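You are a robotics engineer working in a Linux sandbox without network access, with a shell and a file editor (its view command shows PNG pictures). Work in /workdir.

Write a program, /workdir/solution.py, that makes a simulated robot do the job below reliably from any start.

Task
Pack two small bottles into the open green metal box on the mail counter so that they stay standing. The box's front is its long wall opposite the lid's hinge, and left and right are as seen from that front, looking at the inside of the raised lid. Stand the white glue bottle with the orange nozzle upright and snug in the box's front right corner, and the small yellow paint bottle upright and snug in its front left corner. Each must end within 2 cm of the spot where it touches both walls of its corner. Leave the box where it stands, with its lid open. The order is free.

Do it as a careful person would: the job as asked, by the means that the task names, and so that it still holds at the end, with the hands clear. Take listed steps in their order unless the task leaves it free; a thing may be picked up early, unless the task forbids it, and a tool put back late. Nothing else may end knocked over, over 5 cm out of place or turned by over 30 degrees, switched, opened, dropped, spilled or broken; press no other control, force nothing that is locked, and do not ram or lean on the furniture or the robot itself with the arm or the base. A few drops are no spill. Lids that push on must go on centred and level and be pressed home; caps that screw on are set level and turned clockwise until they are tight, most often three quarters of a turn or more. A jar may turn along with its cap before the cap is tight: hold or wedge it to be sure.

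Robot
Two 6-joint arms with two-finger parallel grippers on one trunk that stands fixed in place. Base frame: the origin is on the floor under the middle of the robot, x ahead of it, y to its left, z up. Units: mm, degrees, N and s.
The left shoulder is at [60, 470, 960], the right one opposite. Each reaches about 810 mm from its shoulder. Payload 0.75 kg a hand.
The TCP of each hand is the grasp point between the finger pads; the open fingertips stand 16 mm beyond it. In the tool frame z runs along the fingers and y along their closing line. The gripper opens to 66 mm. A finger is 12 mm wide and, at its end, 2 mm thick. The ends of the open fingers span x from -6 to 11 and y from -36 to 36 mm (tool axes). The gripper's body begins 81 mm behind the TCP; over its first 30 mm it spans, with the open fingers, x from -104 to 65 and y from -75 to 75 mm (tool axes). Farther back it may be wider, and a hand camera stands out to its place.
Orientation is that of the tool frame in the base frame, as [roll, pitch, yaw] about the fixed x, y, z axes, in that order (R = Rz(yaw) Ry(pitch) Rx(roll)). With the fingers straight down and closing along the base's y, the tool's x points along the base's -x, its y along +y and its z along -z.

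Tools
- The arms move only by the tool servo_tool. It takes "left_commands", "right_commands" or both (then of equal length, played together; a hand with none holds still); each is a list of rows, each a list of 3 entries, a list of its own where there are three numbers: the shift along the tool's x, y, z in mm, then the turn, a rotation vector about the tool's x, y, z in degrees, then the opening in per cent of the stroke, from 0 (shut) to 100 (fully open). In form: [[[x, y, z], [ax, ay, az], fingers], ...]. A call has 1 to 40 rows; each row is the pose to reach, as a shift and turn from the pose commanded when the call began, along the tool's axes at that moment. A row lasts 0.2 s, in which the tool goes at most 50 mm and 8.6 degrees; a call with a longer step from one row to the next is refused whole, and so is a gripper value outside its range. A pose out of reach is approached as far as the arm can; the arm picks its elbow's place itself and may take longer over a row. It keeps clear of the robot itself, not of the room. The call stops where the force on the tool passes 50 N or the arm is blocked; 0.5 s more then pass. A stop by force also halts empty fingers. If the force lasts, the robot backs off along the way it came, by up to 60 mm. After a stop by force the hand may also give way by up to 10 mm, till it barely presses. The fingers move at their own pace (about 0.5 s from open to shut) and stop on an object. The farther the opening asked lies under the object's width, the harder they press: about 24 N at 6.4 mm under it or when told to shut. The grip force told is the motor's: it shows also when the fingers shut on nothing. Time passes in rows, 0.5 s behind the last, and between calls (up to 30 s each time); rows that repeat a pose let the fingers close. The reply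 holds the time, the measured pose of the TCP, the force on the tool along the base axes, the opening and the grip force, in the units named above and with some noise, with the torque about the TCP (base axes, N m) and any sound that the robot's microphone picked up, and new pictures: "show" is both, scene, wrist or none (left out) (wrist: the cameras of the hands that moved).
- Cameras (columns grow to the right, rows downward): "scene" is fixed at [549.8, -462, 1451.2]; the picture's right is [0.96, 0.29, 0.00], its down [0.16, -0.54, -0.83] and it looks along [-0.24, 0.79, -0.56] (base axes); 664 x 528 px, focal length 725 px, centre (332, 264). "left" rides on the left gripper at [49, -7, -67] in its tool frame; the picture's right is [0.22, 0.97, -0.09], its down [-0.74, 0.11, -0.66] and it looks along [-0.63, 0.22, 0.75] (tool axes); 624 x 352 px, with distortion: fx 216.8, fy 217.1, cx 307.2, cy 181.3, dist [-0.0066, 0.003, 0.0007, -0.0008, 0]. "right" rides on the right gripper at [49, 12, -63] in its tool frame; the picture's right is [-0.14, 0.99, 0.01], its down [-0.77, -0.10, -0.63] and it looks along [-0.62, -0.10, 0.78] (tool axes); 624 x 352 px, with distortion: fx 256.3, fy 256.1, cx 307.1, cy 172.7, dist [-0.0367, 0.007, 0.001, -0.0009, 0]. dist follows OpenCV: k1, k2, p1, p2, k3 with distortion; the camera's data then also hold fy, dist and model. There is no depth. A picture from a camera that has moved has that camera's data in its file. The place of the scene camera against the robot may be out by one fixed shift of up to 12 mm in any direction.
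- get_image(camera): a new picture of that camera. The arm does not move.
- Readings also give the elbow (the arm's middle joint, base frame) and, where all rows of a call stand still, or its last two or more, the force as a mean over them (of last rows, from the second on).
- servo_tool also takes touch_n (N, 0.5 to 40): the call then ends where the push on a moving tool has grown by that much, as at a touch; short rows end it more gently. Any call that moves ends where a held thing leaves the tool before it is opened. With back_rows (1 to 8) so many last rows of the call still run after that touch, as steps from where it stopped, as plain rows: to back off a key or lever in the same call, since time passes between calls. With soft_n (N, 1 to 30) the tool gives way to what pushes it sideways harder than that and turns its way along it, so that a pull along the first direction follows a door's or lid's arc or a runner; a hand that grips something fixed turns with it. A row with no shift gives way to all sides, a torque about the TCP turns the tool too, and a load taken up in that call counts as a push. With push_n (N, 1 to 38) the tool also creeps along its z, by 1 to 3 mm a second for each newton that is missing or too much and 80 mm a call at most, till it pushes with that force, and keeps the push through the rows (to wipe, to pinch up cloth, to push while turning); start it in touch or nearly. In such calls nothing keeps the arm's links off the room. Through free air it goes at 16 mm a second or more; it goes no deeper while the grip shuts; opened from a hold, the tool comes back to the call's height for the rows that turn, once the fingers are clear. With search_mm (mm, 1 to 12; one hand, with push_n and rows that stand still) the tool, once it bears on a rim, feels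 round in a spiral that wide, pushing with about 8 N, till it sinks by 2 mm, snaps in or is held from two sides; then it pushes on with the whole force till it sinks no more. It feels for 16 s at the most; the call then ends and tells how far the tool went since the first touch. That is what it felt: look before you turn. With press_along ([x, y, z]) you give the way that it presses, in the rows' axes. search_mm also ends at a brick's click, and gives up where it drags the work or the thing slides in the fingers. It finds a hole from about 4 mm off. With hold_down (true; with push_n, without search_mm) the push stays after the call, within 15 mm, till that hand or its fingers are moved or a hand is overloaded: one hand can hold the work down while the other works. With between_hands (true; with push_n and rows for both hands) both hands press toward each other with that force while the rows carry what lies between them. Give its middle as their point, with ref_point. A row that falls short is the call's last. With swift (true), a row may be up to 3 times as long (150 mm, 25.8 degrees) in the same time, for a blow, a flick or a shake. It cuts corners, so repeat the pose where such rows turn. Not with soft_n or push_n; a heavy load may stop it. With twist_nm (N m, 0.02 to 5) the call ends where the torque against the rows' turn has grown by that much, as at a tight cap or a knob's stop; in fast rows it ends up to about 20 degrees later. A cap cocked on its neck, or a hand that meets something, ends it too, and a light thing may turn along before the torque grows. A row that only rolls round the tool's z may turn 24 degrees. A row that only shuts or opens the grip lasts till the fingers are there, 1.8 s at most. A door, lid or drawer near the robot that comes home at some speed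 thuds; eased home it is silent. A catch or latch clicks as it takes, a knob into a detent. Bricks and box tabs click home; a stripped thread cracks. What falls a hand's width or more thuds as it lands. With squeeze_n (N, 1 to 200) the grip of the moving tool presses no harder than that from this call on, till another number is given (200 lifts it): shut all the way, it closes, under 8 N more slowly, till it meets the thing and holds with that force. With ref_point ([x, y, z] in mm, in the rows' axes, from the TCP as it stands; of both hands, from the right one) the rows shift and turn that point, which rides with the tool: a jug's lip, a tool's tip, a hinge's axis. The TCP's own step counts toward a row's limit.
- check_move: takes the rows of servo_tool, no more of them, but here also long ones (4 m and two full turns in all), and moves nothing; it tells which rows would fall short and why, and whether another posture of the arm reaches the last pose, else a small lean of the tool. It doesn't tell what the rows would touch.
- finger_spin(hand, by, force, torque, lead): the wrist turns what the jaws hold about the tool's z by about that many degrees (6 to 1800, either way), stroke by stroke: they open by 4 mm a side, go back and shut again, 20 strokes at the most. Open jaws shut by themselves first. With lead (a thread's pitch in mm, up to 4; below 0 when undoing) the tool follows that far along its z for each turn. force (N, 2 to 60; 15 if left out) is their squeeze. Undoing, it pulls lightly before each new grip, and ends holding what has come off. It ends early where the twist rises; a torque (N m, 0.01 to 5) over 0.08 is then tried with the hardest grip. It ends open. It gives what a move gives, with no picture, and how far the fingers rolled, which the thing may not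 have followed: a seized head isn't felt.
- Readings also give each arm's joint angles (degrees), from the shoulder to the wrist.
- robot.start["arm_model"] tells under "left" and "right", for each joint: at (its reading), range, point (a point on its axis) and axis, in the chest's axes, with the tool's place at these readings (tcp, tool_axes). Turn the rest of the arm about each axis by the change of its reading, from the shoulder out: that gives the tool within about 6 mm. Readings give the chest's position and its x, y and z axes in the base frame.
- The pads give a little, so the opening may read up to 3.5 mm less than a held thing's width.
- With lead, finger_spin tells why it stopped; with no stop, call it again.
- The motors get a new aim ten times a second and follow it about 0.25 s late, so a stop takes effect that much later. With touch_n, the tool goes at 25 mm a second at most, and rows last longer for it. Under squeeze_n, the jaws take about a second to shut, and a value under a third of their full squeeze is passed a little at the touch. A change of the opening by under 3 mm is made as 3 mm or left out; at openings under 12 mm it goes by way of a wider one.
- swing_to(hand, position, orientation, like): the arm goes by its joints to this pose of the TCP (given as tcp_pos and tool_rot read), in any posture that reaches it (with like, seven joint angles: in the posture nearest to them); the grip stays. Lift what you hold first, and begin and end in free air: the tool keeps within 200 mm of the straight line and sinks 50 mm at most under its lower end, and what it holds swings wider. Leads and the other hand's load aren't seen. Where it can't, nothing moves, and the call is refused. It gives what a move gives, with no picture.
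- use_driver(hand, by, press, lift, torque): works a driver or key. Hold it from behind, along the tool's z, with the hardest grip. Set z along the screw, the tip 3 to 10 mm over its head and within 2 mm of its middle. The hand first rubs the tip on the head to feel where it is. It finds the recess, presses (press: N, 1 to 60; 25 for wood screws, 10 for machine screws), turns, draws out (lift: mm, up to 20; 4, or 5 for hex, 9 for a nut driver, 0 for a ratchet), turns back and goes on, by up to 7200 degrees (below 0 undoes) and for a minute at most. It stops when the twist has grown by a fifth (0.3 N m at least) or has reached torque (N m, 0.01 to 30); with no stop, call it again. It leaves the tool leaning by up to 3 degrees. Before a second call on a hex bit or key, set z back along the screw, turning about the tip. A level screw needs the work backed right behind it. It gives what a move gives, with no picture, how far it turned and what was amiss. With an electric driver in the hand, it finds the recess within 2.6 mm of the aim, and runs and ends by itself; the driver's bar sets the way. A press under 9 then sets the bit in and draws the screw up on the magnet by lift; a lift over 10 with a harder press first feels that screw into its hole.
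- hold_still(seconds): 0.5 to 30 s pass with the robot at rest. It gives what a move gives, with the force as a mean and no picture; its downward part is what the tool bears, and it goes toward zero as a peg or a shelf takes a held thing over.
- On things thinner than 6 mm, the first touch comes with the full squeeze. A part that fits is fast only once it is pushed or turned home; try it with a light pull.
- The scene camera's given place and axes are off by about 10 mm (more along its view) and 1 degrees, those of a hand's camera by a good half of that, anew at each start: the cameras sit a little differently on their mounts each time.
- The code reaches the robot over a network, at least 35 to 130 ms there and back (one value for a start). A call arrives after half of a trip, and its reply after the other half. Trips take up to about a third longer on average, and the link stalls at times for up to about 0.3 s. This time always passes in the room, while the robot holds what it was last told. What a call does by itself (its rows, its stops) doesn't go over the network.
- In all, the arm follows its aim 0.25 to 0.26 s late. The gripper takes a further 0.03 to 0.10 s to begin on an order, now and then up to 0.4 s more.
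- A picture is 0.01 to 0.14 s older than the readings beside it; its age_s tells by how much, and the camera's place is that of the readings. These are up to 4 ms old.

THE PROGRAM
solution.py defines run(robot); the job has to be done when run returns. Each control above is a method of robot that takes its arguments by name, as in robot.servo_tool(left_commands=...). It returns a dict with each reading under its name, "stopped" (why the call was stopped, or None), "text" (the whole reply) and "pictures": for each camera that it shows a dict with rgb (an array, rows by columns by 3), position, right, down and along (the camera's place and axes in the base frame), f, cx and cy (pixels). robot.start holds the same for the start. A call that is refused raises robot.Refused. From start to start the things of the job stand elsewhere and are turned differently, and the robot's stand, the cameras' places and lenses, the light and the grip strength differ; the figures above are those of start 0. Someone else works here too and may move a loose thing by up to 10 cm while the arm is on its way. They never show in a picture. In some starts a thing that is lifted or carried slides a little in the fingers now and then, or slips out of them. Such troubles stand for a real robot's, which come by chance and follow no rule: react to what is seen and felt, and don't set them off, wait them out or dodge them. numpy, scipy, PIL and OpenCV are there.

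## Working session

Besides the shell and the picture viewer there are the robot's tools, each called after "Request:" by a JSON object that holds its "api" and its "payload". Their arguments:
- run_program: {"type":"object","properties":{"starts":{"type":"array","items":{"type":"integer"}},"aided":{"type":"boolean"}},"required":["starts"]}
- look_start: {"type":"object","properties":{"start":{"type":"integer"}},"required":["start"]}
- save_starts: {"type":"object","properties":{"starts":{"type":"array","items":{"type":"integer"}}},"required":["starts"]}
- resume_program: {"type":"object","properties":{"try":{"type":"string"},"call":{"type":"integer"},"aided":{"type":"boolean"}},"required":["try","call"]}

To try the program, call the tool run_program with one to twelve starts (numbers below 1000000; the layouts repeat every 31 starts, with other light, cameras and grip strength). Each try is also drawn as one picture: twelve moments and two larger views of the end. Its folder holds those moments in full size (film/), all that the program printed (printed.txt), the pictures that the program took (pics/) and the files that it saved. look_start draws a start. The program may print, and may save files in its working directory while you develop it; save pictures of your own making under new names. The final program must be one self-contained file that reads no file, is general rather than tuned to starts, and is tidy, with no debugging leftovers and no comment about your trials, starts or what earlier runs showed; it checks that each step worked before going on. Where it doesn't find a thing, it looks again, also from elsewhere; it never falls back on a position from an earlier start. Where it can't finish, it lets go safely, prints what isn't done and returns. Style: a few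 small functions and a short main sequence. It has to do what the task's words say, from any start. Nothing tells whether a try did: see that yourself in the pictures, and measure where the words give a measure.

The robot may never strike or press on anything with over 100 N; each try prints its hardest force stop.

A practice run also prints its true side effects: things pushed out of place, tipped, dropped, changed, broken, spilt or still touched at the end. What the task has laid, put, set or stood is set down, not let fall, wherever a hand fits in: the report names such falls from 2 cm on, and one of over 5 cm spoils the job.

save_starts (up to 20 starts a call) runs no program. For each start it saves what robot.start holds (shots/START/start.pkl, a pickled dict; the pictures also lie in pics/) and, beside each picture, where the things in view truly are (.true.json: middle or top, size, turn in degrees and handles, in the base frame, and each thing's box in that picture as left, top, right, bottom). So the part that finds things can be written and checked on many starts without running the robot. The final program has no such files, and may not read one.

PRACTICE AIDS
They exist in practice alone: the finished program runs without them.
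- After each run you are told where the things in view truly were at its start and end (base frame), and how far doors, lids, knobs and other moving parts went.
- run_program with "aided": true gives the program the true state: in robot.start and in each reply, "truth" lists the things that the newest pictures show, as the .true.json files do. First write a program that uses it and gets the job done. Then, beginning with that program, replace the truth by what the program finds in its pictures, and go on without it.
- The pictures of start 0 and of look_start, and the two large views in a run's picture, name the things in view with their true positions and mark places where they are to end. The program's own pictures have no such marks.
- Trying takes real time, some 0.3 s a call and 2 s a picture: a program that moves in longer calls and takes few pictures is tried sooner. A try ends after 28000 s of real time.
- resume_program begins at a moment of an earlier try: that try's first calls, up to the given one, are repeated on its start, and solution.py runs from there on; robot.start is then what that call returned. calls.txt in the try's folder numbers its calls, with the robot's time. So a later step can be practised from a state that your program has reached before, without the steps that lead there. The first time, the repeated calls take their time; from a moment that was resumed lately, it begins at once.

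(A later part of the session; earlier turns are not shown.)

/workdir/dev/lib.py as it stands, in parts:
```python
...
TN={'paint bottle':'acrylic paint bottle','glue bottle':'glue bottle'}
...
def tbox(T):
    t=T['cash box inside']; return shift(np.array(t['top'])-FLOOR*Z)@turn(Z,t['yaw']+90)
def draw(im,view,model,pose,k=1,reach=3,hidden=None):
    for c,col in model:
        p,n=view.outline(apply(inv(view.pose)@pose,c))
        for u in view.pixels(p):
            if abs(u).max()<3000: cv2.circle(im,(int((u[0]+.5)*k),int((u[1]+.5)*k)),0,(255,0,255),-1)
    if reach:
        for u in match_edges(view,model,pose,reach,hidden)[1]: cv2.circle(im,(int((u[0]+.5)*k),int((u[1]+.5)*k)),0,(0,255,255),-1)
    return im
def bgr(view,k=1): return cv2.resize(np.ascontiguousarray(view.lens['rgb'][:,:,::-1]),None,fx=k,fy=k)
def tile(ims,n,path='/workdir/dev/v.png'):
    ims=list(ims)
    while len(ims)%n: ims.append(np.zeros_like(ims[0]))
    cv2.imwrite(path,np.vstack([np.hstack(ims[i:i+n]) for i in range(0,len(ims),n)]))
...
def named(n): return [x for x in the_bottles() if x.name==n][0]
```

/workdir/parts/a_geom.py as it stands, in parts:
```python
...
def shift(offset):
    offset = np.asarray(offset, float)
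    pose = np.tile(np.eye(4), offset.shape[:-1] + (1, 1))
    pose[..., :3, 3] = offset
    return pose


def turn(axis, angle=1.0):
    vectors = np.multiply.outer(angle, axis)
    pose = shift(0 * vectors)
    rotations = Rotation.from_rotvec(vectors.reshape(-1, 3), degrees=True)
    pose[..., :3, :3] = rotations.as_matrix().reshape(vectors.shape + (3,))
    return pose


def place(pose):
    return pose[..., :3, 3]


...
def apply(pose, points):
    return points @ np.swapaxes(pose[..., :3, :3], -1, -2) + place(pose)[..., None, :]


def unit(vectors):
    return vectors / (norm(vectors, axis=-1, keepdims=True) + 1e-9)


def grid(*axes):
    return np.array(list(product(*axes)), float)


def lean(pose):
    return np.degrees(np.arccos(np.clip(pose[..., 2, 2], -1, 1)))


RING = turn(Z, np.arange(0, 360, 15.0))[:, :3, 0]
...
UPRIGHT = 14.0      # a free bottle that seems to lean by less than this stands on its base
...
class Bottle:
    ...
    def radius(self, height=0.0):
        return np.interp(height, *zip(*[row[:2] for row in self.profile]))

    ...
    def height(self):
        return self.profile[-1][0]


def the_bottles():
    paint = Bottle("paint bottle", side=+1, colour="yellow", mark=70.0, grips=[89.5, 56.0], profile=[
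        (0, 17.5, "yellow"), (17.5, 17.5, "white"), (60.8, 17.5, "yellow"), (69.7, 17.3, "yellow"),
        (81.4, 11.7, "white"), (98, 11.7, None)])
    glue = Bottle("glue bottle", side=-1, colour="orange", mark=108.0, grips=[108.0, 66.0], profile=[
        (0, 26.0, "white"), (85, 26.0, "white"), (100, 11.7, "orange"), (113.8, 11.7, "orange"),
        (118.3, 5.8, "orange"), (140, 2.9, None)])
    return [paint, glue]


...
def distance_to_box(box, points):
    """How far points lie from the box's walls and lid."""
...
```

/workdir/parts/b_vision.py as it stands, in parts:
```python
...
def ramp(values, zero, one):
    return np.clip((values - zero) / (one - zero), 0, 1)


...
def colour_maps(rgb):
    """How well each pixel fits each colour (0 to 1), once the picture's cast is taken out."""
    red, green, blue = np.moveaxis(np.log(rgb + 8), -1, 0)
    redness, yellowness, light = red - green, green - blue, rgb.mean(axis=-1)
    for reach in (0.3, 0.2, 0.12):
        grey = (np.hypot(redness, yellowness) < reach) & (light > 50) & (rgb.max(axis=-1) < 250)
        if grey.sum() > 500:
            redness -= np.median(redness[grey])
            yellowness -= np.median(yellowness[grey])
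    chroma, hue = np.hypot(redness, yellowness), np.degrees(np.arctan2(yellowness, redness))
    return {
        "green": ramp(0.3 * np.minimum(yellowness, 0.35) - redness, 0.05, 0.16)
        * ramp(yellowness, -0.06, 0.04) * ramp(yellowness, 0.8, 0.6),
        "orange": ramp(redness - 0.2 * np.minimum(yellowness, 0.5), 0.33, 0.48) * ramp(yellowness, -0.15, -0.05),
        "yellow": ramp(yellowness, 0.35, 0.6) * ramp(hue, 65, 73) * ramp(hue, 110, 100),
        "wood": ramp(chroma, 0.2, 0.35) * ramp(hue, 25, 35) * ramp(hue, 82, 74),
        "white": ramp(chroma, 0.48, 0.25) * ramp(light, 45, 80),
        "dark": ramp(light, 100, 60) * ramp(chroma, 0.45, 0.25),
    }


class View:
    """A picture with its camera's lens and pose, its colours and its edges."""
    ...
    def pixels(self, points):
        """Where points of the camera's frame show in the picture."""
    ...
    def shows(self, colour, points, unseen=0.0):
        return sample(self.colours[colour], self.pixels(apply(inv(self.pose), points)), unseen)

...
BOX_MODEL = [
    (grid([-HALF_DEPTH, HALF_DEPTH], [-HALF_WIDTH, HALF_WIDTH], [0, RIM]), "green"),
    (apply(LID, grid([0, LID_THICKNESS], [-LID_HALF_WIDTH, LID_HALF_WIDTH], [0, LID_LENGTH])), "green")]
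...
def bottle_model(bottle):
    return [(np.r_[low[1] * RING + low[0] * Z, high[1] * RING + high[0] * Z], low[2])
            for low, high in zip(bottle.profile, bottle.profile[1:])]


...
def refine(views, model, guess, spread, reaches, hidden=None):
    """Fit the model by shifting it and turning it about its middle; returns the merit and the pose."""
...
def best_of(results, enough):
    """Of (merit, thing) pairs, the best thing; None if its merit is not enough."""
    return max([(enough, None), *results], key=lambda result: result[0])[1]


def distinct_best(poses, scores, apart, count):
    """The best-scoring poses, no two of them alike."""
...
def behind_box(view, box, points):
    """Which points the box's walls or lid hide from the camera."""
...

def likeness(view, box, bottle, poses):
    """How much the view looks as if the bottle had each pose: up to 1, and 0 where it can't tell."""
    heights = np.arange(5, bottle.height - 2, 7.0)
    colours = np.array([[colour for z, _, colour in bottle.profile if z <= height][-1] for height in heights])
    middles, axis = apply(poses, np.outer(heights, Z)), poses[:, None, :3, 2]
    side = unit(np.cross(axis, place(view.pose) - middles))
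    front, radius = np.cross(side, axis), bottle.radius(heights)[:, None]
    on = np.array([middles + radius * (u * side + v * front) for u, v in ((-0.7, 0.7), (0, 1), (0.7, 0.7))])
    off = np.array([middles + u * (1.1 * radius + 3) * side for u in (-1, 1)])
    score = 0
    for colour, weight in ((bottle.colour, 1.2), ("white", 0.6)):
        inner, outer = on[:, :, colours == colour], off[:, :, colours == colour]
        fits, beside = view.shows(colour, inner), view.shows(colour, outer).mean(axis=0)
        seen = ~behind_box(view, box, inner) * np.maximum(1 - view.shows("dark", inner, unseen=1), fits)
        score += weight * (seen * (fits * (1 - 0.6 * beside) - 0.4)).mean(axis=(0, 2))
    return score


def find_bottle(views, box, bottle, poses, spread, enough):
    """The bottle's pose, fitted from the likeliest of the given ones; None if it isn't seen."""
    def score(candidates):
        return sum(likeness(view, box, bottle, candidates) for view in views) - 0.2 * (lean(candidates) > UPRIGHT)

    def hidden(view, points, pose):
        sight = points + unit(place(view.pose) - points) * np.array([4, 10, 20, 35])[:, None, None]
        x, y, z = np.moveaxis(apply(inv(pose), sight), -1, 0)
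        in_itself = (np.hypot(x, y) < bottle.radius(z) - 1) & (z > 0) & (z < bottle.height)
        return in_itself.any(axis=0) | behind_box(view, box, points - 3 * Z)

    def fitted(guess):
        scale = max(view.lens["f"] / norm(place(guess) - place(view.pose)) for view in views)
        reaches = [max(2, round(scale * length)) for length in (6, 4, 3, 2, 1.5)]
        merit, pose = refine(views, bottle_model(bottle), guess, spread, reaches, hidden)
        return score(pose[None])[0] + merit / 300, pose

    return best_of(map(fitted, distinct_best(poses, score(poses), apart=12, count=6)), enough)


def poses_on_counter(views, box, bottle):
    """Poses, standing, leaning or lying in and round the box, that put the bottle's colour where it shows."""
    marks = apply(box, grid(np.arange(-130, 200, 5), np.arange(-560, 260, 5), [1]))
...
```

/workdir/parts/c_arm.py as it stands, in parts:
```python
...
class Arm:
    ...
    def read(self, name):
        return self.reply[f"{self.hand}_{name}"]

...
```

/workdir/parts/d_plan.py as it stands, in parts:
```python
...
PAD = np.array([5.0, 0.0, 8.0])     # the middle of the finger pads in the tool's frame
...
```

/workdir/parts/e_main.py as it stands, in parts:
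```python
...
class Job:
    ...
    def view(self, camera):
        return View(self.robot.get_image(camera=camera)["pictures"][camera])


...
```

Request:
{"api": "run_program", "payload": {"starts": [0,1,4,9], "aided": true}}

```text
start 0: the program ran to its end; ended at 133 s after 78 calls; force stops 0; side effects: none; picture: runs/006_start0/film.png
truly, at the start (base frame, mm): glue bottle middle [570.0, 72.0, 926.0], turned 0.0 degrees; cash box inside top [516.0, 300.0, 859.0], turned -83.0 degrees; acrylic paint bottle middle [503.0, -16.0, 905.0], turned -46.0 degrees; cash box middle [516.0, 300.0, 891.0], turned -83.0 degrees; cash box lid middle [628.0, 313.0, 1009.0], turned to 105.0 degrees (shut 0.0, open 105.0); tape roll middle [534.0, 548.0, 868.0], turned -39.0 degrees; outgoing parcel middle [471.0, 748.0, 901.0], turned -79.0 degrees; postage print key middle [626.0, 691.0, 892.0], slid to -0.0 (shut 0.0, open 3.0); sticker pack middle [656.0, -16.0, 857.0], turned -63.0 degrees; pouch laminator middle [781.0, 341.0, 893.0], turned -83.0 degrees; postage zero key middle [621.0, 735.0, 892.0], slid to -0.0 (shut 0.0, open 3.0); note card pack middle [671.0, -146.0, 857.0], turned -80.0 degrees
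truly, at the end (base frame, mm): glue bottle middle [477.0, 203.0, 929.0], turned 11.0 degrees; cash box inside top [516.0, 299.0, 859.0], turned -83.0 degrees; acrylic paint bottle middle [447.0, 386.0, 908.0], turned -21.0 degrees; outgoing parcel middle [471.0, 748.0, 901.0], turned -79.0 degrees; tape roll middle [534.0, 548.0, 868.0], turned -39.0 degrees; cash box middle [516.0, 299.0, 891.0], turned -83.0 degrees; label maker print key middle [580.0, -397.0, 883.0], slid to -0.0 (shut 0.0, open 3.0); label maker clear key middle [578.0, -378.0, 883.0], slid to -0.0 (shut 0.0, open 3.0); cash box lid middle [629.0, 313.0, 1009.0], turned to 105.0 degrees (shut 0.0, open 105.0)
truly, parts that move: cash box lid turns from 0 (shut) to 105 (open) degrees: 105 at the start, 105 to 105 on the way, 105 at the end; postage print key slides from 0 (shut) to 3 (open) mm: -0 at the start, -0 to -0 on the way, -0 at the end; postage zero key slides from 0 (shut) to 3 (open) mm: -0 at the start, -0 to -0 on the way, -0 at the end; label maker G key slides from 0 (shut) to 3 (open) mm: -0 at the start, -0 to -0 on the way, -0 at the end; label maker U key slides from 0 (shut) to 3 (open) mm: -0 at the start, -0 to -0 on the way, -0 at the end; sealer arm turns from 0 (shut) to 16 (open) degrees: -0 at the start, -0 to -0 on the way, -0 at the end; label maker A key slides from 0 (shut) to 3 (open) mm: -0 at the start, -0 to -0 on the way, -0 at the end; label maker switch slides from 0 (shut) to 16 (open) mm: 0 at the start, 0 to 0 on the way, 0 at the end

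start 1: the program ran to its end; ended at 150 s after 83 calls; force stops 0; side effects: none; picture: runs/006_start1/film.png
truly, at the start (base frame, mm): glue bottle middle [573.0, 30.0, 935.0], turned 18.0 degrees; cash box inside top [547.0, 221.0, 867.0], turned -91.0 degrees; acrylic paint bottle middle [528.0, -107.0, 914.0], turned 20.0 degrees; invoice middle [590.0, -650.0, 865.0], its own corners [[479.0, -788.0, 865.0], [695.0, -792.0, 865.0], [700.0, -513.0, 865.0], [484.0, -509.0, 865.0]], 100% lying open; label maker clear key middle [537.0, -469.0, 892.0], slid to -0.0 (shut 0.0, open 3.0); label maker M key middle [541.0, -447.0, 892.0], slid to -0.0 (shut 0.0, open 3.0); cash box middle [547.0, 221.0, 900.0], turned -91.0 degrees; label maker N key middle [541.0, -430.0, 892.0], slid to -0.0 (shut 0.0, open 3.0); label maker J key middle [561.0, -442.0, 892.0], slid to -0.0 (shut 0.0, open 3.0); label maker B key middle [541.0, -412.0, 892.0], slid to -0.0 (shut 0.0, open 3.0); label maker H key middle [561.0, -424.0, 892.0], slid to -0.0 (shut 0.0, open 3.0); label maker V key middle [542.0, -395.0, 892.0], slid to -0.0 (shut 0.0, open 3.0); label maker G key middle [561.0, -407.0, 892.0], slid to -0.0 (shut 0.0, open 3.0); cash box lid middle [661.0, 219.0, 1018.0], turned to 105.0 degrees (shut 0.0, open 105.0); label maker C key middle [542.0, -377.0, 892.0], slid to -0.0 (shut 0.0, open 3.0); label maker F key middle [562.0, -389.0, 892.0], slid to -0.0 (shut 0.0, open 3.0)
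truly, at the end (base frame, mm): glue bottle middle [498.0, 130.0, 938.0], turned 16.0 degrees; cash box inside top [547.0, 221.0, 867.0], turned -91.0 degrees; acrylic paint bottle middle [485.0, 310.0, 917.0], turned -47.0 degrees; label maker print key middle [537.0, -488.0, 892.0], slid to -0.0 (shut 0.0, open 3.0); label maker clear key middle [537.0, -469.0, 892.0], slid to -0.0 (shut 0.0, open 3.0); label maker M key middle [541.0, -447.0, 892.0], slid to -0.0 (shut 0.0, open 3.0); label maker N key middle [541.0, -430.0, 892.0], slid to -0.0 (shut 0.0, open 3.0); label maker L key middle [560.0, -477.0, 892.0], slid to -0.0 (shut 0.0, open 3.0); label maker B key middle [541.0, -412.0, 892.0], slid to -0.0 (shut 0.0, open 3.0); label maker K key middle [560.0, -459.0, 892.0], slid to -0.0 (shut 0.0, open 3.0); outgoing parcel middle [564.0, 670.0, 910.0], turned -87.0 degrees; label maker J key middle [561.0, -442.0, 892.0], slid to -0.0 (shut 0.0, open 3.0); label maker V key middle [542.0, -395.0, 892.0], slid to -0.0 (shut 0.0, open 3.0); tape roll middle [553.0, 432.0, 877.0], turned -108.0 degrees; label maker H key middle [561.0, -424.0, 892.0], slid to -0.0 (shut 0.0, open 3.0); label maker switch middle [524.0, -346.0, 897.0], slid to 0.0 (shut 0.0, open 16.0)
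truly, parts that move: label maker clear key slides from 0 (shut) to 3 (open) mm: -0 at the start, -0 to -0 on the way, -0 at the end; label maker M key slides from 0 (shut) to 3 (open) mm: -0 at the start, -0 to -0 on the way, -0 at the end; label maker N key slides from 0 (shut) to 3 (open) mm: -0 at the start, -0 to -0 on the way, -0 at the end; label maker J key slides from 0 (shut) to 3 (open) mm: -0 at the start, -0 to -0 on the way, -0 at the end; label maker B key slides from 0 (shut) to 3 (open) mm: -0 at the start, -0 to -0 on the way, -0 at the end; label maker H key slides from 0 (shut) to 3 (open) mm: -0 at the start, -0 to -0 on the way, -0 at the end; label maker V key slides from 0 (shut) to 3 (open) mm: -0 at the start, -0 to -0 on the way, -0 at the end; label maker G key slides from 0 (shut) to 3 (open) mm: -0 at the start, -0 to -0 on the way, -0 at the end

start 4: the program ran to its end; ended at 340 s after 195 calls; force stops 0; side effects: none; picture: runs/006_start4/film.png
truly, at the start (base frame, mm): glue bottle middle [611.0, -147.0, 937.0], turned -46.0 degrees; cash box inside top [586.0, 86.0, 869.0], turned -90.0 degrees; acrylic paint bottle middle [586.0, -249.0, 916.0], turned -164.0 degrees; cash box middle [586.0, 86.0, 902.0], turned -90.0 degrees; cash box lid middle [699.0, 86.0, 1020.0], turned to 105.0 degrees (shut 0.0, open 105.0); sticker pack middle [693.0, -254.0, 868.0], turned -87.0 degrees; label maker switch middle [578.0, -483.0, 899.0], slid to 0.0 (shut 0.0, open 16.0); label maker Z key middle [595.0, -475.0, 894.0], slid to -0.0 (shut 0.0, open 3.0)
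truly, at the end (base frame, mm): 
truly, parts that move: cash box lid turns from 0 (shut) to 105 (open) degrees: 105 at the start, 105 to 105 on the way, 105 at the end; label maker switch slides from 0 (shut) to 16 (open) mm: 0 at the start, 0 to 0 on the way, 0 at the end; label maker Z key slides from 0 (shut) to 3 (open) mm: -0 at the start, -0 to -0 on the way, -0 at the end; label maker X key slides from 0 (shut) to 3 (open) mm: -0 at the start, -0 to -0 on the way, -0 at the end; label maker C key slides from 0 (shut) to 3 (open) mm: -0 at the start, -0 to -0 on the way, -0 at the end; label maker V key slides from 0 (shut) to 3 (open) mm: -0 at the start, -0 to -0 on the way, -0 at the end; label maker B key slides from 0 (shut) to 3 (open) mm: -0 at the start, -0 to -0 on the way, -0 at the end; label maker N key slides from 0 (shut) to 3 (open) mm: -0 at the start, -0 to -0 on the way, -0 at the end
paint bottle: there is no room or reach for the hand at the paint bottle
paint bottle: there is no room or reach for the hand at the paint bottle
paint bottle: there is no room or reach for the hand at the paint bottle

start 9: the program ran to its end; ended at 312 s after 162 calls; force stops 0; side effects: none; picture: runs/006_start9/film.png
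truly, at the start (base frame, mm): glue bottle middle [636.0, -148.0, 920.0], turned 165.0 degrees; cash box inside top [573.0, 47.0, 853.0], turned -85.0 degrees; acrylic paint bottle middle [595.0, -248.0, 899.0], turned -134.0 degrees; cash box middle [573.0, 47.0, 885.0], turned -85.0 degrees; cash box lid middle [686.0, 57.0, 1004.0], turned to 105.0 degrees (shut 0.0, open 105.0); tape roll middle [594.0, 264.0, 862.0], turned -33.0 degrees
truly, at the end (base frame, mm): glue bottle middle [529.0, -43.0, 923.0], turned 176.0 degrees; cash box inside top [573.0, 47.0, 853.0], turned -85.0 degrees; acrylic paint bottle middle [504.0, 136.0, 902.0], turned -176.0 degrees; label maker switch middle [613.0, -519.0, 882.0], slid to 0.0 (shut 0.0, open 16.0)
truly, parts that move: cash box lid turns from 0 (shut) to 105 (open) degrees: 105 at the start, 105 to 105 on the way, 105 at the end; label maker switch slides from 0 (shut) to 16 (open) mm: 0 at the start, 0 to 0 on the way, 0 at the end; label maker Q key slides from 0 (shut) to 3 (open) mm: -0 at the start, -0 to -0 on the way, -0 at the end; label maker A key slides from 0 (shut) to 3 (open) mm: -0 at the start, -0 to -0 on the way, -0 at the end; label maker Z key slides from 0 (shut) to 3 (open) mm: -0 at the start, -0 to -0 on the way, -0 at the end; label maker W key slides from 0 (shut) to 3 (open) mm: -0 at the start, -0 to -0 on the way, -0 at the end; label maker S key slides from 0 (shut) to 3 (open) mm: -0 at the start, -0 to -0 on the way, -0 at the end; label maker X key slides from 0 (shut) to 3 (open) mm: -0 at the start, -0 to -0 on the way, -0 at the end
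paint bottle: there is no room or reach for the hand at the paint bottle
paint bottle: the paint bottle is not where it was
paint bottle: the paint bottle is not where it was
paint bottle: the paint bottle is not where it was
```

```bash
cd /workdir && cat runs/006_start0/out.txt; echo; grep -v "see glue.* 2 err" runs/006_start9/out.txt | head -60; echo;  grep -E "PLAN|MISH|miss|fingers" runs/006_start4/out.txt
```

```text
  21.7 c8 align left [-1.8 0.7 -0.7 3.0 1.1 0.1] box [517 299 854] [7.7] n270 fingers81
  21.7 c10    see paint [-51 -314 1] L1 1.00 2 err[0 -3 1]tilt0
  21.7 c10    see glue  [28 -232 1] L1 1.80 2 err[1 1 1]tilt0
  21.7 c10 miss paint bottle 415.2
  21.7 c10 PLAN paint bottle left pad[0 0 90] tilt40 to [-61 96 2] L0
  31.7 c13     step 30 [3 -6 -20] F [24 -25 16]
  36.7 c16    see paint [-64 -323 -4] L1 0.51 1 err[-12 -12 -3]tilt0
  39.4 c18    see paint [-68 -317 1] L1 0.70 1 err[-17 -6 1]tilt0
  41.1 c20    see paint [-68 -317 0] L1 0.72 1 err[-16 -6 1]tilt0
  43.9 c22   fingers 0 gap 22.1 at [-68 -316 91] q [-48 -42 52 2 39 -8]
  45.3 c24    see paint [-66 -321 17] L1 0.76 1 err[-15 -6 -0]tilt0
  45.3 c24   hold pad[-1 0 92] tilt39 gap 22.1 off [-1.8 0.7 -0.7 3.0 1.0 0.1]
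  56.0 c28    see paint [-47 86 91] L1 0.93 1 err[1 2 2]tilt1
  56.0 c28   hold pad[0 -0 91] tilt39 gap 21.8 off [-1.3 1.0 -0.8 3.8 0.7 -0.2]
  59.0 c32    see paint [-45 85 90] L0 0.94 1 err[1 1 2]tilt1
  59.0 c32   hold pad[0 -0 91] tilt38 gap 21.8 off [-1.3 1.1 -0.8 3.9 0.7 -0.2]
  62.7 c34    see paint [-50 82 14] L1 0.95 1 err[-0 0 1]tilt2
  62.7 c34   hold pad[0 -0 91] tilt38 gap 21.8 off [-1.3 1.1 -0.7 4.1 0.6 -0.2]
  66.8 c36     step 4 [2 1 5] F [1 2 13]
  69.2 c38   fingers 46 gap 45.8 at [-58 97 94] q [-10 -89 120 -10 19 9]
  72.0 c41    see paint [-58 99 3] L1 1.64 2 err[1 3 1]tilt0
  72.0 c41    see glue  [27 -233 2] L1 2.18 2 err[1 -1 2]tilt0
  72.0 c41 miss paint bottle 7.8
  72.0 c43    see paint [-58 99 3] L1 1.64 2 err[1 4 1]tilt0
  72.0 c43    see glue  [27 -233 2] L1 2.15 2 err[1 -1 2]tilt0
  72.0 c43 miss glue bottle 165.3
  72.0 c43 PLAN glue bottle left pad[0 0 108] tilt45 to [-52 -88 2] L0
  84.6 c47    see glue  [21 -235 1] L1 1.10 1 err[-6 -2 1]tilt0
  87.0 c49    see glue  [20 -235 -1] L1 1.17 1 err[-7 -2 -1]tilt0
  91.1 c53    see glue  [19 -235 -1] L1 1.20 1 err[-7 -2 -0]tilt0
  93.8 c55   fingers 0 gap 23.0 at [18 -235 106] q [-37 -47 61 -3 31 -1]
  95.2 c56     step 12.0 [1 -1 -8] F [-0 -2 -9]
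  96.4 c58    see glue  [16 -232 4] L1 1.13 1 err[-7 -3 -0]tilt0
  96.4 c58   hold pad[2 -2 120] tilt44 gap 22.2 off [-1.4 1.1 -0.8 4.1 0.8 -0.1]
 104.0 c63    see glue  [-39 -72 92] L0 1.17 1 err[-2 -0 1]tilt0
 104.0 c63   hold pad[2 -2 120] tilt44 gap 22.2 off [-1.4 1.1 -0.8 4.1 0.8 -0.1]
 107.0 c67    see glue  [-41 -75 95] L1 1.18 1 err[-4 -2 4]tilt0
 107.0 c67   hold pad[2 -2 120] tilt44 gap 22.2 off [-1.6 0.9 -1.0 3.9 0.9 -0.1]
 111.0 c69    see glue  [-35 -67 17] L0 1.24 1 err[-2 2 3]tilt1
 111.0 c69   hold pad[2 -2 120] tilt44 gap 22.2 off [-0.9 0.8 -1.0 4.3 1.2 -0.3]
 115.8 c71     step 4 [1 -2 9] F [2 -1 13]
 118.2 c73   fingers 46 gap 46.2 at [-49 -92 126] q [-33 -75 100 4 20 -12]
 121.0 c76    see paint [-57 101 1] L1 0.71 2 err[-0 6 -2]tilt0
 121.0 c76    see glue  [-49 -92 4] L1 2.52 2 err[1 -1 1]tilt0
 121.0 c76 miss glue bottle 6.5
 132.7 c78 end cpu 19

  26.6 c7     step 35 [5 -0 -8] F [-15 14 -16]
  26.6 c8 align left [-0.5 0.1 -0.2 1.3 0.2 -1.2] box [569 43 848] [4.7] n237 fingers83
  26.6 c10    see paint [-1 -299 1] L1 1.30 2 err[3 -2 1]tilt0
  26.6 c10 miss paint bottle 403.1
  26.6 c10 PLAN paint bottle right pad[0 0 90] tilt65 to [-61 96 2] L0
  44.0 c14     step 35 [2 1 -10] F [-15 -15 -15]
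  44.0 c15 align right [0.4 -1.3 2.0 -1.0 -0.0 -0.1] box [569 43 848] [4.7] n226 fingers73
  53.7 c17     step 30 [4 2 -11] F [-8 1 1]
  55.0 c18     step 30 [5 -0 -16] F [20 -1 2]
  59.4 c21    see paint [-4 -291 8] L1 0.65 1 err[-1 4 8]tilt0
  62.1 c23    see paint [-5 -295 8] L1 0.67 1 err[-2 -0 8]tilt0
  66.4 c27    see paint [-5 -299 3] L1 0.70 1 err[-1 -3 4]tilt0
  71.3 c31   fingers 0 gap 22.1 at [-6 -298 93] q [3 -35 55 68 78 -107]
  72.7 c33    see paint [-5 -292 24] L3 0.62 1 err[-1 0 5]tilt1
  72.7 c33   hold pad[-0 -1 89] tilt63 gap 22.1 off [-0.3 -1.2 1.9 0.1 0.8 -1.3]
  84.8 c38    see paint [-35 91 97] L10 0.59 1 err[8 3 8]tilt2
  84.8 c38   hold pad[0 -3 88] tilt56 gap 22.1 off [-0.2 -1.1 1.7 0.4 0.5 -1.1]
  84.8 c38 MISHAP in best_grasp there is no room or reach for the hand at the paint bottle
  87.5 c39     step 4 [0 0 -3] F [18 26 3]
  89.3 c40     step 4 [0 -0 -2] F [6 9 6]
  91.2 c41     step 4 [-0 -1 -1] F [4 6 6]
  93.0 c42     step 4 [2 -1 -1] F [-3 -4 3]
  94.8 c43     step 4 [0 0 -1] F [4 6 6]
  96.7 c44     step 4 [0 -0 -1] F [3 5 6]
  98.5 c45     step 4 [0 1 7] F [3 5 8]
 101.0 c47   fingers 46 gap 46.1 at [-50 85 99] q [54 -27 39 -13 13 15]
 104.2 c50    see paint [-71 66 8] L26 1.05 2 err[-7 -5 1]tilt0
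 126.3 c56    see paint [-71 66 9] L26 0.90 2 err[-7 -5 1]tilt0
 126.3 c56 miss paint bottle inf
 126.3 c56 PLAN paint bottle left pad[0 0 90] tilt35 to [-61 96 2] L0
 134.4 c58     step 30 [3 -3 -11] F [21 -9 10]
 138.5 c61    see paint NONE 0.24 1
 138.5 c61 MISHAP in look_closely the paint bottle is not where it was
 138.5 c63    see paint [-25 104 9] L25 0.73 2 err[6 7 2]tilt0
 148.0 c67    see paint [-71 67 9] L26 0.91 2 err[-7 -5 1]tilt0
 148.0 c67 miss paint bottle inf
 148.0 c67 PLAN paint bottle left pad[0 0 90] tilt35 to [-61 96 2] L0
 159.1 c71    see paint NONE 0.26 1
 159.1 c71 MISHAP in look_closely the paint bottle is not where it was
 159.1 c73    see paint [-24 101 8] L25 0.80 2 err[7 5 1]tilt0
 168.3 c77    see paint [-71 67 9] L25 0.92 2 err[-6 -5 1]tilt0
 168.3 c77 miss paint bottle inf
 168.3 c77 PLAN paint bottle left pad[0 0 90] tilt35 to [-61 96 2] L0
 179.5 c81    see paint NONE 0.20 1
 179.5 c81 MISHAP in look_closely the paint bottle is not where it was
 179.5 c83    see paint [-70 67 9] L26 0.78 2 err[-6 -4 2]tilt0
 189.1 c87    see paint [-49 87 1] L0 0.99 2 err[-0 2 -1]tilt0
 189.1 c87 miss paint bottle 20.5
 189.1 c87 PLAN paint bottle left pad[0 0 90] tilt40 to [-61 96 2] L0
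 200.7 c91    see paint [-49 88 6] L1 0.94 1 err[-2 3 3]tilt0
 203.2 c93    see paint [-49 88 5] L1 0.88 1 err[-1 3 3]tilt0
 207.5 c97    see paint [-49 88 5] L1 0.82 1 err[-1 3 3]tilt0
 211.3 c100   fingers 0 gap 22.1 at [-49 89 95] q [-36 -58 81 -2 27 3]
 212.8 c102    see paint [-48 87 26] L1 0.89 1 err[0 3 2]tilt0
 212.8 c102   hold pad[1 -0 89] tilt39 gap 22.1 off [-0.9 0.1 -0.1 1.7 0.1 -1.8]
 216.5 c106    see paint [-50 80 88] L0 0.88 1 err[-1 2 2]tilt1
 216.5 c106   hold pad[1 -0 89] tilt39 gap 22.1 off [-1.0 0.1 0.0 1.5 0.1 -2.0]
 219.7 c110    see paint [-46 83 88] L0 0.87 1 err[-1 2 1]tilt1
 219.7 c110   hold pad[1 -0 89] tilt39 gap 22.1 off [-1.0 0.1 0.0 1.7 0.1 -2.0]
 223.5 c112    see paint [-44 82 19] L0 0.89 1 err[0 2 2]tilt1

  25.4 c8 align left [0.8 -0.4 0.6 -1.9 -0.6 -0.3] box [587 85 863] [0.8] n213 fingers82
  44.2 c19 align right [-2.0 -0.1 0.2 2.1 0.4 -8.1] box [587 85 863] [0.8] n257 fingers79
  48.0 c23 miss paint bottle 442.3
  48.0 c23 PLAN paint bottle right pad[0 0 90] tilt50 to [-35 -70 2] L0
  71.8 c38   fingers 0 gap 21.3 at [-1 -349 91] q [23 -61 88 -0 13 5]
  73.2 c40 MISHAP in best_grasp there is no room or reach for the hand at the paint bottle
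  81.2 c45   fingers 45 gap 45.1 at [-0 -348 90] q [23 -61 90 -0 10 6]
  95.2 c52 miss paint bottle 442.1
  95.2 c52 PLAN paint bottle right pad[0 0 90] tilt50 to [-35 -70 2] L0
 117.3 c65   fingers 0 gap 22.6 at [-1 -348 92] q [23 -61 89 3 13 3]
 118.7 c67 MISHAP in best_grasp there is no room or reach for the hand at the paint bottle
 123.2 c70   fingers 47 gap 46.6 at [-4 -348 103] q [23 -63 88 1 14 5]
 137.6 c77 miss paint bottle inf
 137.6 c77 PLAN paint bottle right pad[0 0 90] tilt65 to [-35 -35 2] L0
 162.0 c90   fingers 0 gap 22.2 at [32 -383 21] q [9 -32 44 30 71 58]
 180.8 c100 MISHAP in best_grasp there is no room or reach for the hand at the paint bottle
 193.1 c107   fingers 46 gap 46.2 at [-48 -22 114] q [51 -33 36 -16 35 26]
 214.7 c116 miss paint bottle 140.0
 214.7 c116 PLAN paint bottle left pad[0 0 90] tilt40 to [-61 96 2] L0
 239.2 c133   fingers 0 gap 22.6 at [-65 -36 98] q [-43 -48 61 -2 37 6]
 259.4 c149   fingers 47 gap 46.6 at [-56 92 95] q [-33 -62 83 3 29 -4]
 262.2 c152 miss paint bottle 12.9
 262.2 c154 miss glue bottle 168.9
 262.2 c154 PLAN glue bottle right pad[0 0 108] tilt50 to [-52 -88 2] L0
 294.9 c169   fingers 0 gap 22.7 at [21 -237 111] q [31 -51 67 -2 23 8]
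 322.1 c190   fingers 47 gap 46.7 at [-50 -88 113] q [44 -45 58 7 25 -3]
 324.8 c193 miss glue bottle 6.1
```

View /workdir/runs/006_start0/film.png

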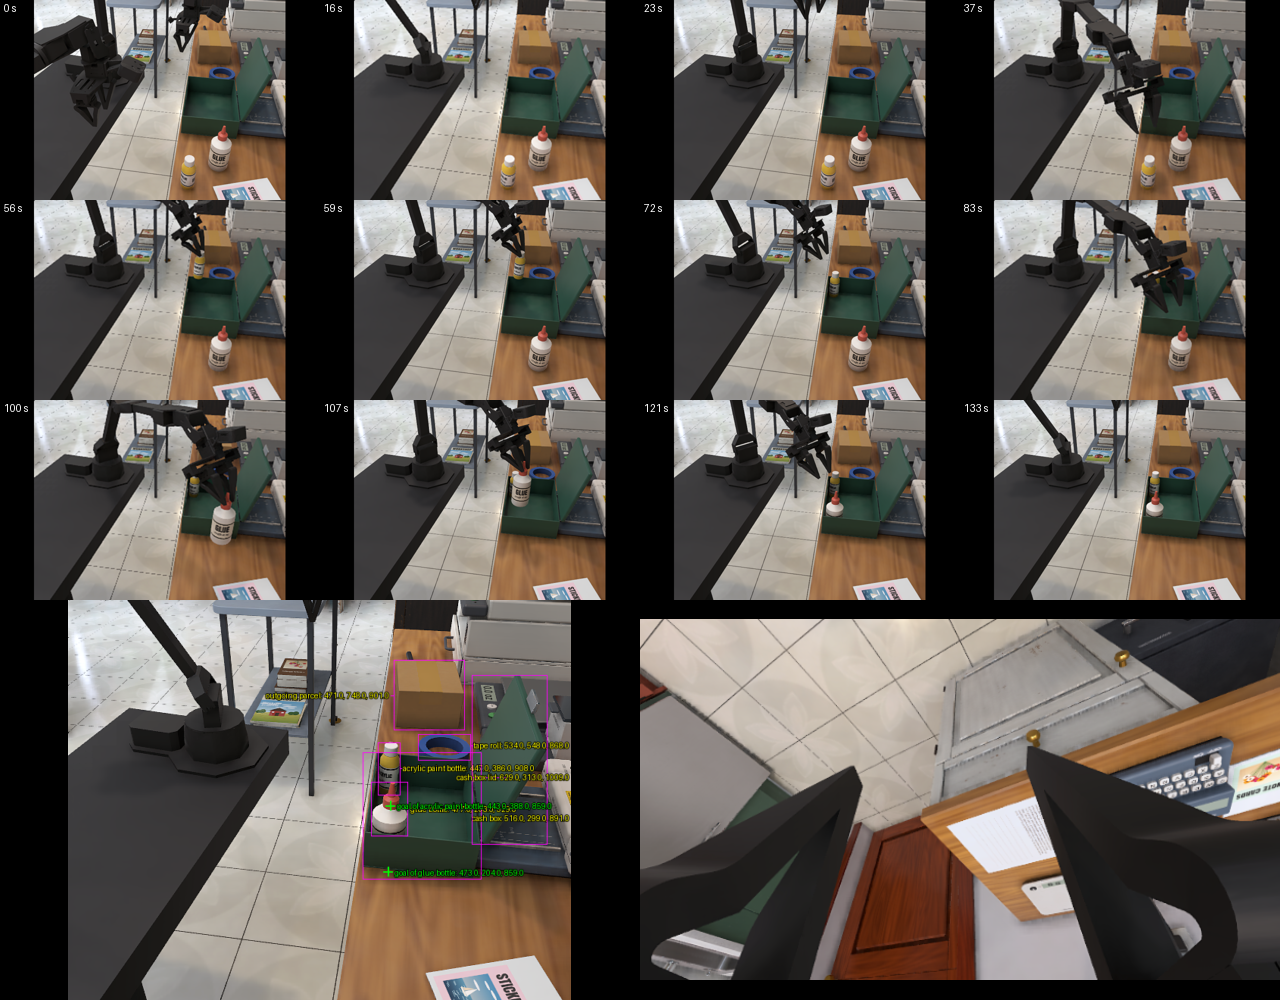

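```bash
cd /workdir && cat >> dev/lib.py <<'EOF'
def load(d): return pickle.load(open(f'/workdir/runs/{d}/log.pkl','rb'))
def views_of(e):
    out=[]
    for pic,pose in e['views']:
        v=View({**pic,'rgb':cv2.imdecode(pic['rgb'],1)}); v.pose=pose; out.append(v)
    return out
def crop(v,b,p,box=None,size=330,span=200):
    c=place(p@shift(b.height*.6*Z)); k=np.clip(size/(v.lens['f']/norm(c-place(v.pose))*span),1,5)
    im=draw(bgr(v,k),v,bottle_model(b),p,k,0)
    if box is not None: draw(im,v,BOX_MODEL,box,k,0)
    im=cv2.getRectSubPix(im,(size,size),tuple(np.clip(k*v.pixels(apply(inv(v.pose),c[None]))[0],0,3000)))
    return np.ascontiguousarray(im[::-1,::-1] if 'dist' in v.lens else im)
EOF
cat > dev/show.py <<'EOF'
from lib import *
# show.py run name call call ...
L=load(sys.argv[1]); ims=[]
for e in L:
    if e['name'].startswith(sys.argv[2]) and str(e['n']) in sys.argv[3:]:
        p=e['pose'] if e['pose'] is not None else e['before']
        for v in views_of(e):
            im=crop(v,named(e['name']),p,e['box']); cv2.putText(im,f"{e['n']} {e['score']:.2f} {likeness(v,e['box'],named(e['name']),p[None])[0]:.2f}",(2,15),0,.5,(255,255,0),2); ims.append(im)
tile(ims,min(len(ims),5))
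EOF
python3 dev/show.py 006_start9 paint 38 50 56 61 63 87
```

```text
(no output)
```

View /workdir/dev/v.png

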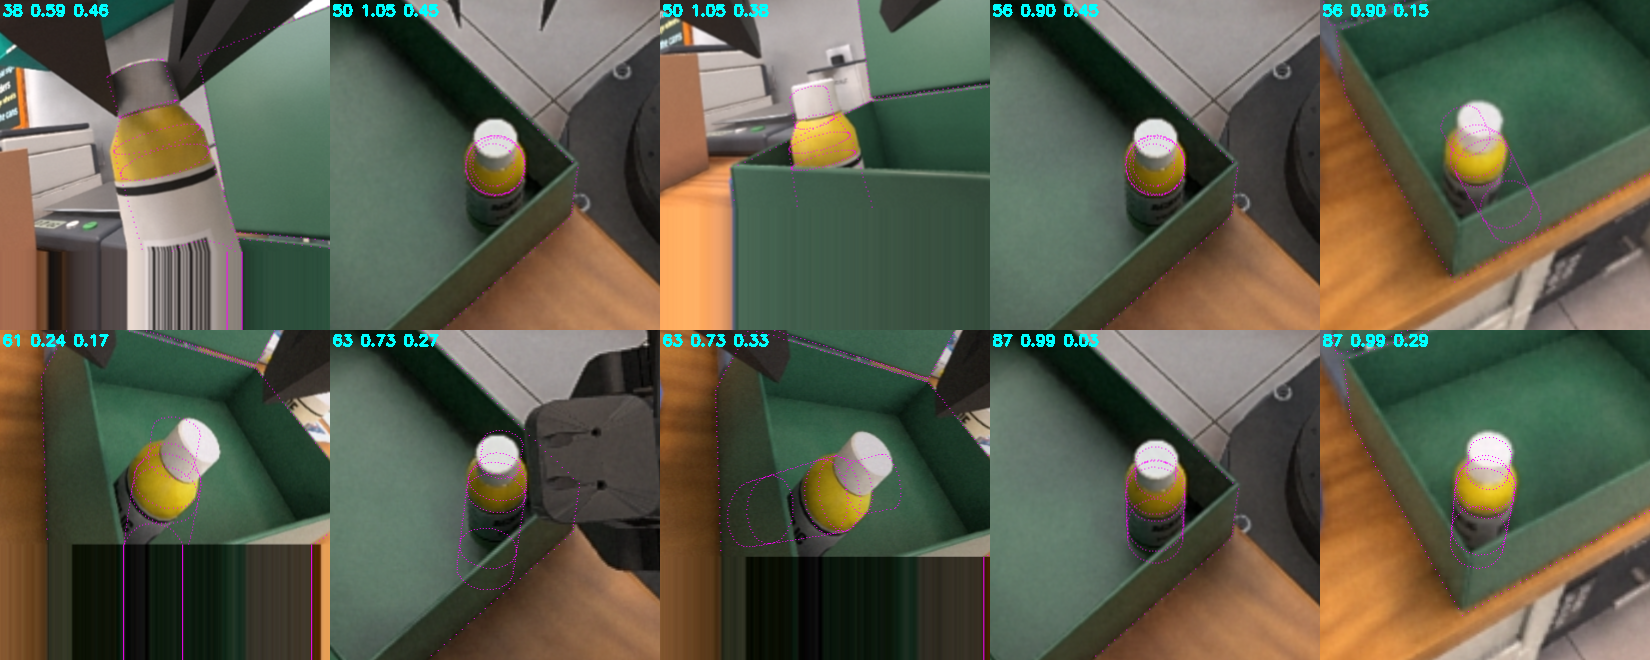

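```bash
cd /workdir && python3 - <<'EOF'
p='parts/b_vision.py'; s=open(p).read()
a=s.index('def likeness(')
s=s[:a]+'''def likeness(view, box, bottle, poses):
    """How much the view looks as if the bottle had each pose: up to about 1, and 0 where it can't tell."""
    heights, radii, facing_out, facing_up, colours = bottle.bands()
    middles, axis = apply(poses, np.outer(heights, Z)), poses[:, None, :3, 2]
    sight = unit(place(view.pose) - middles)
    side, steepness = unit(np.cross(axis, sight)), (axis * sight).sum(axis=-1)
    front = np.cross(side, axis)
    area = radii * np.maximum(facing_out * np.sqrt(1 - steepness**2) + facing_up * steepness, 0)
    on = np.array([middles + radii[:, None] * (u * side + v * front) for u, v in ((-0.7, 0.7), (0, 1), (0.7, 0.7))])
    off = np.array([middles + u * (1.1 * bottle.radius(heights)[:, None] + 3) * side for u in (-1, 1)])
    score = 0
    for colour, weight in ((bottle.colour, 1.1), ("white", 0.7)):
        which = colours == colour
        points = on[:, :, which]
        fits, beside = view.shows(colour, points), view.shows(colour, off[:, :, which]).mean(axis=0)
        seen = ~behind_box(view, box, points) * np.maximum(1 - view.shows("dark", points, unseen=1), fits)
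        gain = (seen * (fits * (1 - 0.6 * beside) - 0.4)).mean(axis=0)
        score += weight * (gain * area[:, which]).sum(axis=1) / radii[which].sum()
    return score


def find_bottle(views, box, bottle, poses, spread, enough):
    """The bottle's pose, fitted from its last one and the likeliest of those given; None if it isn't seen."""
    def score(candidates):
        return sum(likeness(view, box, bottle, candidates) for view in views)

    def hidden(view, points, pose):
        sight = points + unit(place(view.pose) - points) * np.array([4, 10, 20, 35])[:, None, None]
        x, y, z = np.moveaxis(apply(inv(pose), sight), -1, 0)
        in_itself = (np.hypot(x, y) < bottle.radius(z) - 1) & (z > 0) & (z < bottle.height)
        return in_itself.any(axis=0) | behind_box(view, box, points - 3 * Z)

    def fitted(guess):
        scale = max(view.lens["f"] / norm(place(guess) - place(view.pose)) for view in views)
        reaches = [max(2, round(scale * length)) for length in (6, 4, 3, 2, 1.5)]
        merit, pose = refine(views, bottle_model(bottle), guess, spread, reaches, hidden)
        return score(pose[None])[0] + merit / 200 - 0.2 * (lean(pose) > UPRIGHT), pose

    scores = np.concatenate([score(some) for some in np.array_split(poses, len(poses) // 2000 + 1)])
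    guesses = [guess for kind in (lean(poses) <= UPRIGHT, lean(poses) > UPRIGHT)
               for guess in distinct_best(poses, scores * kind, apart=12, count=4)]
    return best_of(map(fitted, guesses + [bottle.pose] * (bottle.pose is not None)), enough)


def poses_on_counter(views, box, bottle):
    """Poses, standing, lying or leaning on the box, that put the bottle's colour where it shows."""
    marks = apply(box, grid(np.arange(-130, 200, 5), np.arange(-560, 260, 5), [1]))
    heights, poses = np.linspace(bottle.radius(), bottle.height, 12), []
    for angle in (0, 25, 40, 55, 70, 90):
        rise = bottle.mark * np.cos(np.radians(angle)) + bottle.radius() * np.sin(np.radians(angle))
        patches = marks[:, None] + rise * Z + 0.9 * bottle.radius(bottle.mark) * RING[::3]
        points = marks[sum(view.shows(bottle.colour, patches).mean(axis=1) for view in views) > 0.3] + rise * Z
        turns = turn(Z, np.arange(0, 360, 12.0 if angle else 360)) @ turn(Y, angle) @ shift(-bottle.mark * Z)
        some = (shift(points)[:, None] @ turns).reshape(-1, 4, 4)
        room = (distance_to_box(box, apply(some, np.outer(heights, Z))) - bottle.radius(heights)).min(axis=1)
        poses.append(some[(room > -12) & ((room < 6) | (angle in (0, 90)))])
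    return np.concatenate(poses)


def poses_near(bottle):
    steps = np.arange(-24, 25, 4)
    return shift(grid(steps, steps, steps[3:-3])) @ bottle.pose


def poses_in_fingers(bottle, pads):
    """Poses to which a held bottle may have slid or swung."""
    slides = shift(grid(np.arange(-15, 22, 3), [0], np.arange(-15, 22, 3)))
    return pads @ (slides[:, None] @ turn(Y, np.arange(-90, 91, 10.0))).reshape(-1, 4, 4) @ inv(pads) @ bottle.pose


'''
s=s.replace('"dark": ramp(light, 100, 60) * ramp(chroma, 0.45, 0.25),','"dark": np.maximum(ramp(light, 100, 60) * ramp(chroma, 0.45, 0.25), ramp(light, 40, 25)),')
open(p,'w').write(s)
p='parts/a_geom.py'; s=open(p).read()
s=s.replace('''        return self.profile[-1][0]
''','''        return self.profile[-1][0]

    def bands(self):
        """The surface in rings of even width: height, radius, normal (outward, upward) and colour of each."""
        corners = [(0, 0, self.profile[0][2]), *self.profile, (self.height, 0, None)]
        rings = []
        for (*low, colour), (*high, _) in zip(corners, corners[1:]):
            rise, widening = unit(np.subtract(high, low))
            count = max(round(norm(np.subtract(high, low)) / 7), 1)
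            rings += [(*middle, rise, -widening, colour) for middle in np.linspace(low, high, 2 * count + 1)[1::2]]
        return map(np.array, zip(*rings))
''').replace('(98, 11.7, None)','(98, 11.7, "white")').replace('(140, 2.9, None)','(140, 2.9, "orange")')
open(p,'w').write(s)
EOF
cat > dev/t_log.py <<'EOF'
from lib import *
import lib
S=[]
ob=best_of
def spy(results,enough):
    r=list(results); S.append(max([x[0] for x in r],default=0)); return ob(r,enough)
lib.best_of=spy
E={};ims=[]
for d in sys.argv[1:]:
    for e in load(d.split('/')[-1]):
        b=named(e['name']); b.pose=e['before']; V=views_of(e); box=e['box']; kind={10:'round',8:'near',5:'hold'}[e['spread'][0]]; t0=time.time()
        poses={'round':lambda:poses_on_counter(V,box,b),'near':lambda:poses_near(b),'hold':lambda:poses_in_fingers(b,e['tool']@shift(PAD))}[kind]()
        p=find_bottle(V,box,b,poses,e['spread'],0)
        t=e['truth'].get(TN[b.name])
        if t is None: continue
        if p is None: print(d,e['n'],b.name,kind,'NONE'); continue
        er=place(tbox(e['truth'])@inv(box)@p@shift(b.height/2*Z))-t['centre']; E.setdefault(kind,[]).append((norm(er),abs(lean(p)-t['tilt']),S[-1],time.time()-t0))
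        if norm(er)>(8 if kind=='round' else 20) or abs(lean(p)-t['tilt'])>6 or S[-1]<.55:
            print(d,e['n'],b.name,kind,er.round(),f'L{lean(p):.0f}/{t["tilt"]} {S[-1]:.2f}')
            for v in V:
                im=crop(v,b,p,box); cv2.putText(im,f"{d[-8:]} {e['n']} {S[-1]:.2f} {likeness(v,box,b,p[None])[0]:.2f}",(2,15),0,.5,(255,255,0),2); ims.append(im)
np.set_printoptions(precision=2)
for k,v in E.items(): print(k,len(v),'err/lean/score/time',np.percentile(v,[0,50,90,100],axis=0).T.tolist().__repr__()[:0],*np.percentile(v,[0,50,90,100],axis=0).T)
if ims: tile(ims[:15],min(5,len(ims)))
EOF
time python3 dev/t_log.py runs/006*
```

```text
runs/006_start4 10 paint bottle round [150.  42.   0.] L0/0 0.16
runs/006_start4 10 glue bottle round NONE
runs/006_start4 14 paint bottle round NONE
runs/006_start4 14 glue bottle round NONE
runs/006_start4 27 paint bottle near [ -4. -13.   3.] L1/0 0.50
runs/006_start4 40 paint bottle hold [  5. -12.   1.] L7/1 0.59
runs/006_start4 48 paint bottle round [  5. -10.  -2.] L0/0 1.50
runs/006_start4 48 glue bottle round [ 6. -9. -1.] L1/0 1.79
runs/006_start4 73 paint bottle round [-12.  18.   1.] L90/89 0.67
runs/006_start4 73 glue bottle round [  8. -11.   0.] L1/0 2.05
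runs/006_start4 83 paint bottle near [ -2. -12.   1.] L89/89 0.42
runs/006_start4 85 paint bottle near [ -2. -13.   3.] L88/89 0.42
runs/006_start4 88 paint bottle near [ -2. -13.   2.] L87/89 0.48
runs/006_start4 92 paint bottle hold [ -2. -13.   3.] L87/89 0.38
runs/006_start4 96 paint bottle hold [-35. 306. -46.] L1/88 0.60
runs/006_start4 100 paint bottle hold [ -9. 322. -57.] L10/88 0.11
runs/006_start4 110 paint bottle round [ -57.  295. -136.] L0/88 0.89
runs/006_start4 139 paint bottle hold [ 18. 121.   6.] L1/1 1.01
runs/006_start4 143 paint bottle hold [ 19. 121.  11.] L3/1 1.01
runs/006_start4 145 paint bottle hold [ 19. 122. -73.] L1/1 0.95
runs/006_start4 152 paint bottle round [ 11. 131. -86.] L0/1 0.87
runs/006_start4 154 paint bottle round [ 11. 132. -86.] L1/1 0.91
runs/006_start4 176 glue bottle hold [-66. 161.  -5.] L0/0 1.11
runs/006_start4 181 glue bottle hold [-64. 158.   0.] L1/0 1.09
runs/006_start4 184 glue bottle hold [-67. 160. -76.] L0/0 1.21
runs/006_start4 193 glue bottle round [-80. 145. -87.] L1/0 2.73
runs/006_start9 61 paint bottle near [-7.  1.  6.] L26/0 0.20
runs/006_start9 71 paint bottle near [-7.  0.  6.] L26/0 0.20
runs/006_start9 81 paint bottle near [-7.  0.  7.] L26/0 0.19
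round 61 err/lean/score/time  [  0.93   3.5   13.66 329.75] [ 0.04  0.45  0.82 87.66] [0.16 1.55 2.74 3.39] [0.19 0.74 1.38 1.67]
near 39 err/lean/score/time  [ 1.08  8.4  15.25 17.75] [ 0.04  0.66  1.7  25.74] [0.19 0.8  1.4  1.52] [0.14 0.16 0.17 0.18]
hold 39 err/lean/score/time  [  0.93   6.08 171.45 327.07] [ 0.03  0.56  2.27 86.94] [0.11 0.98 1.39 1.54] [0.19 0.31 0.34 0.35]
real	1m19.698s
user	1m19.685s
sys	0m0.208s
```

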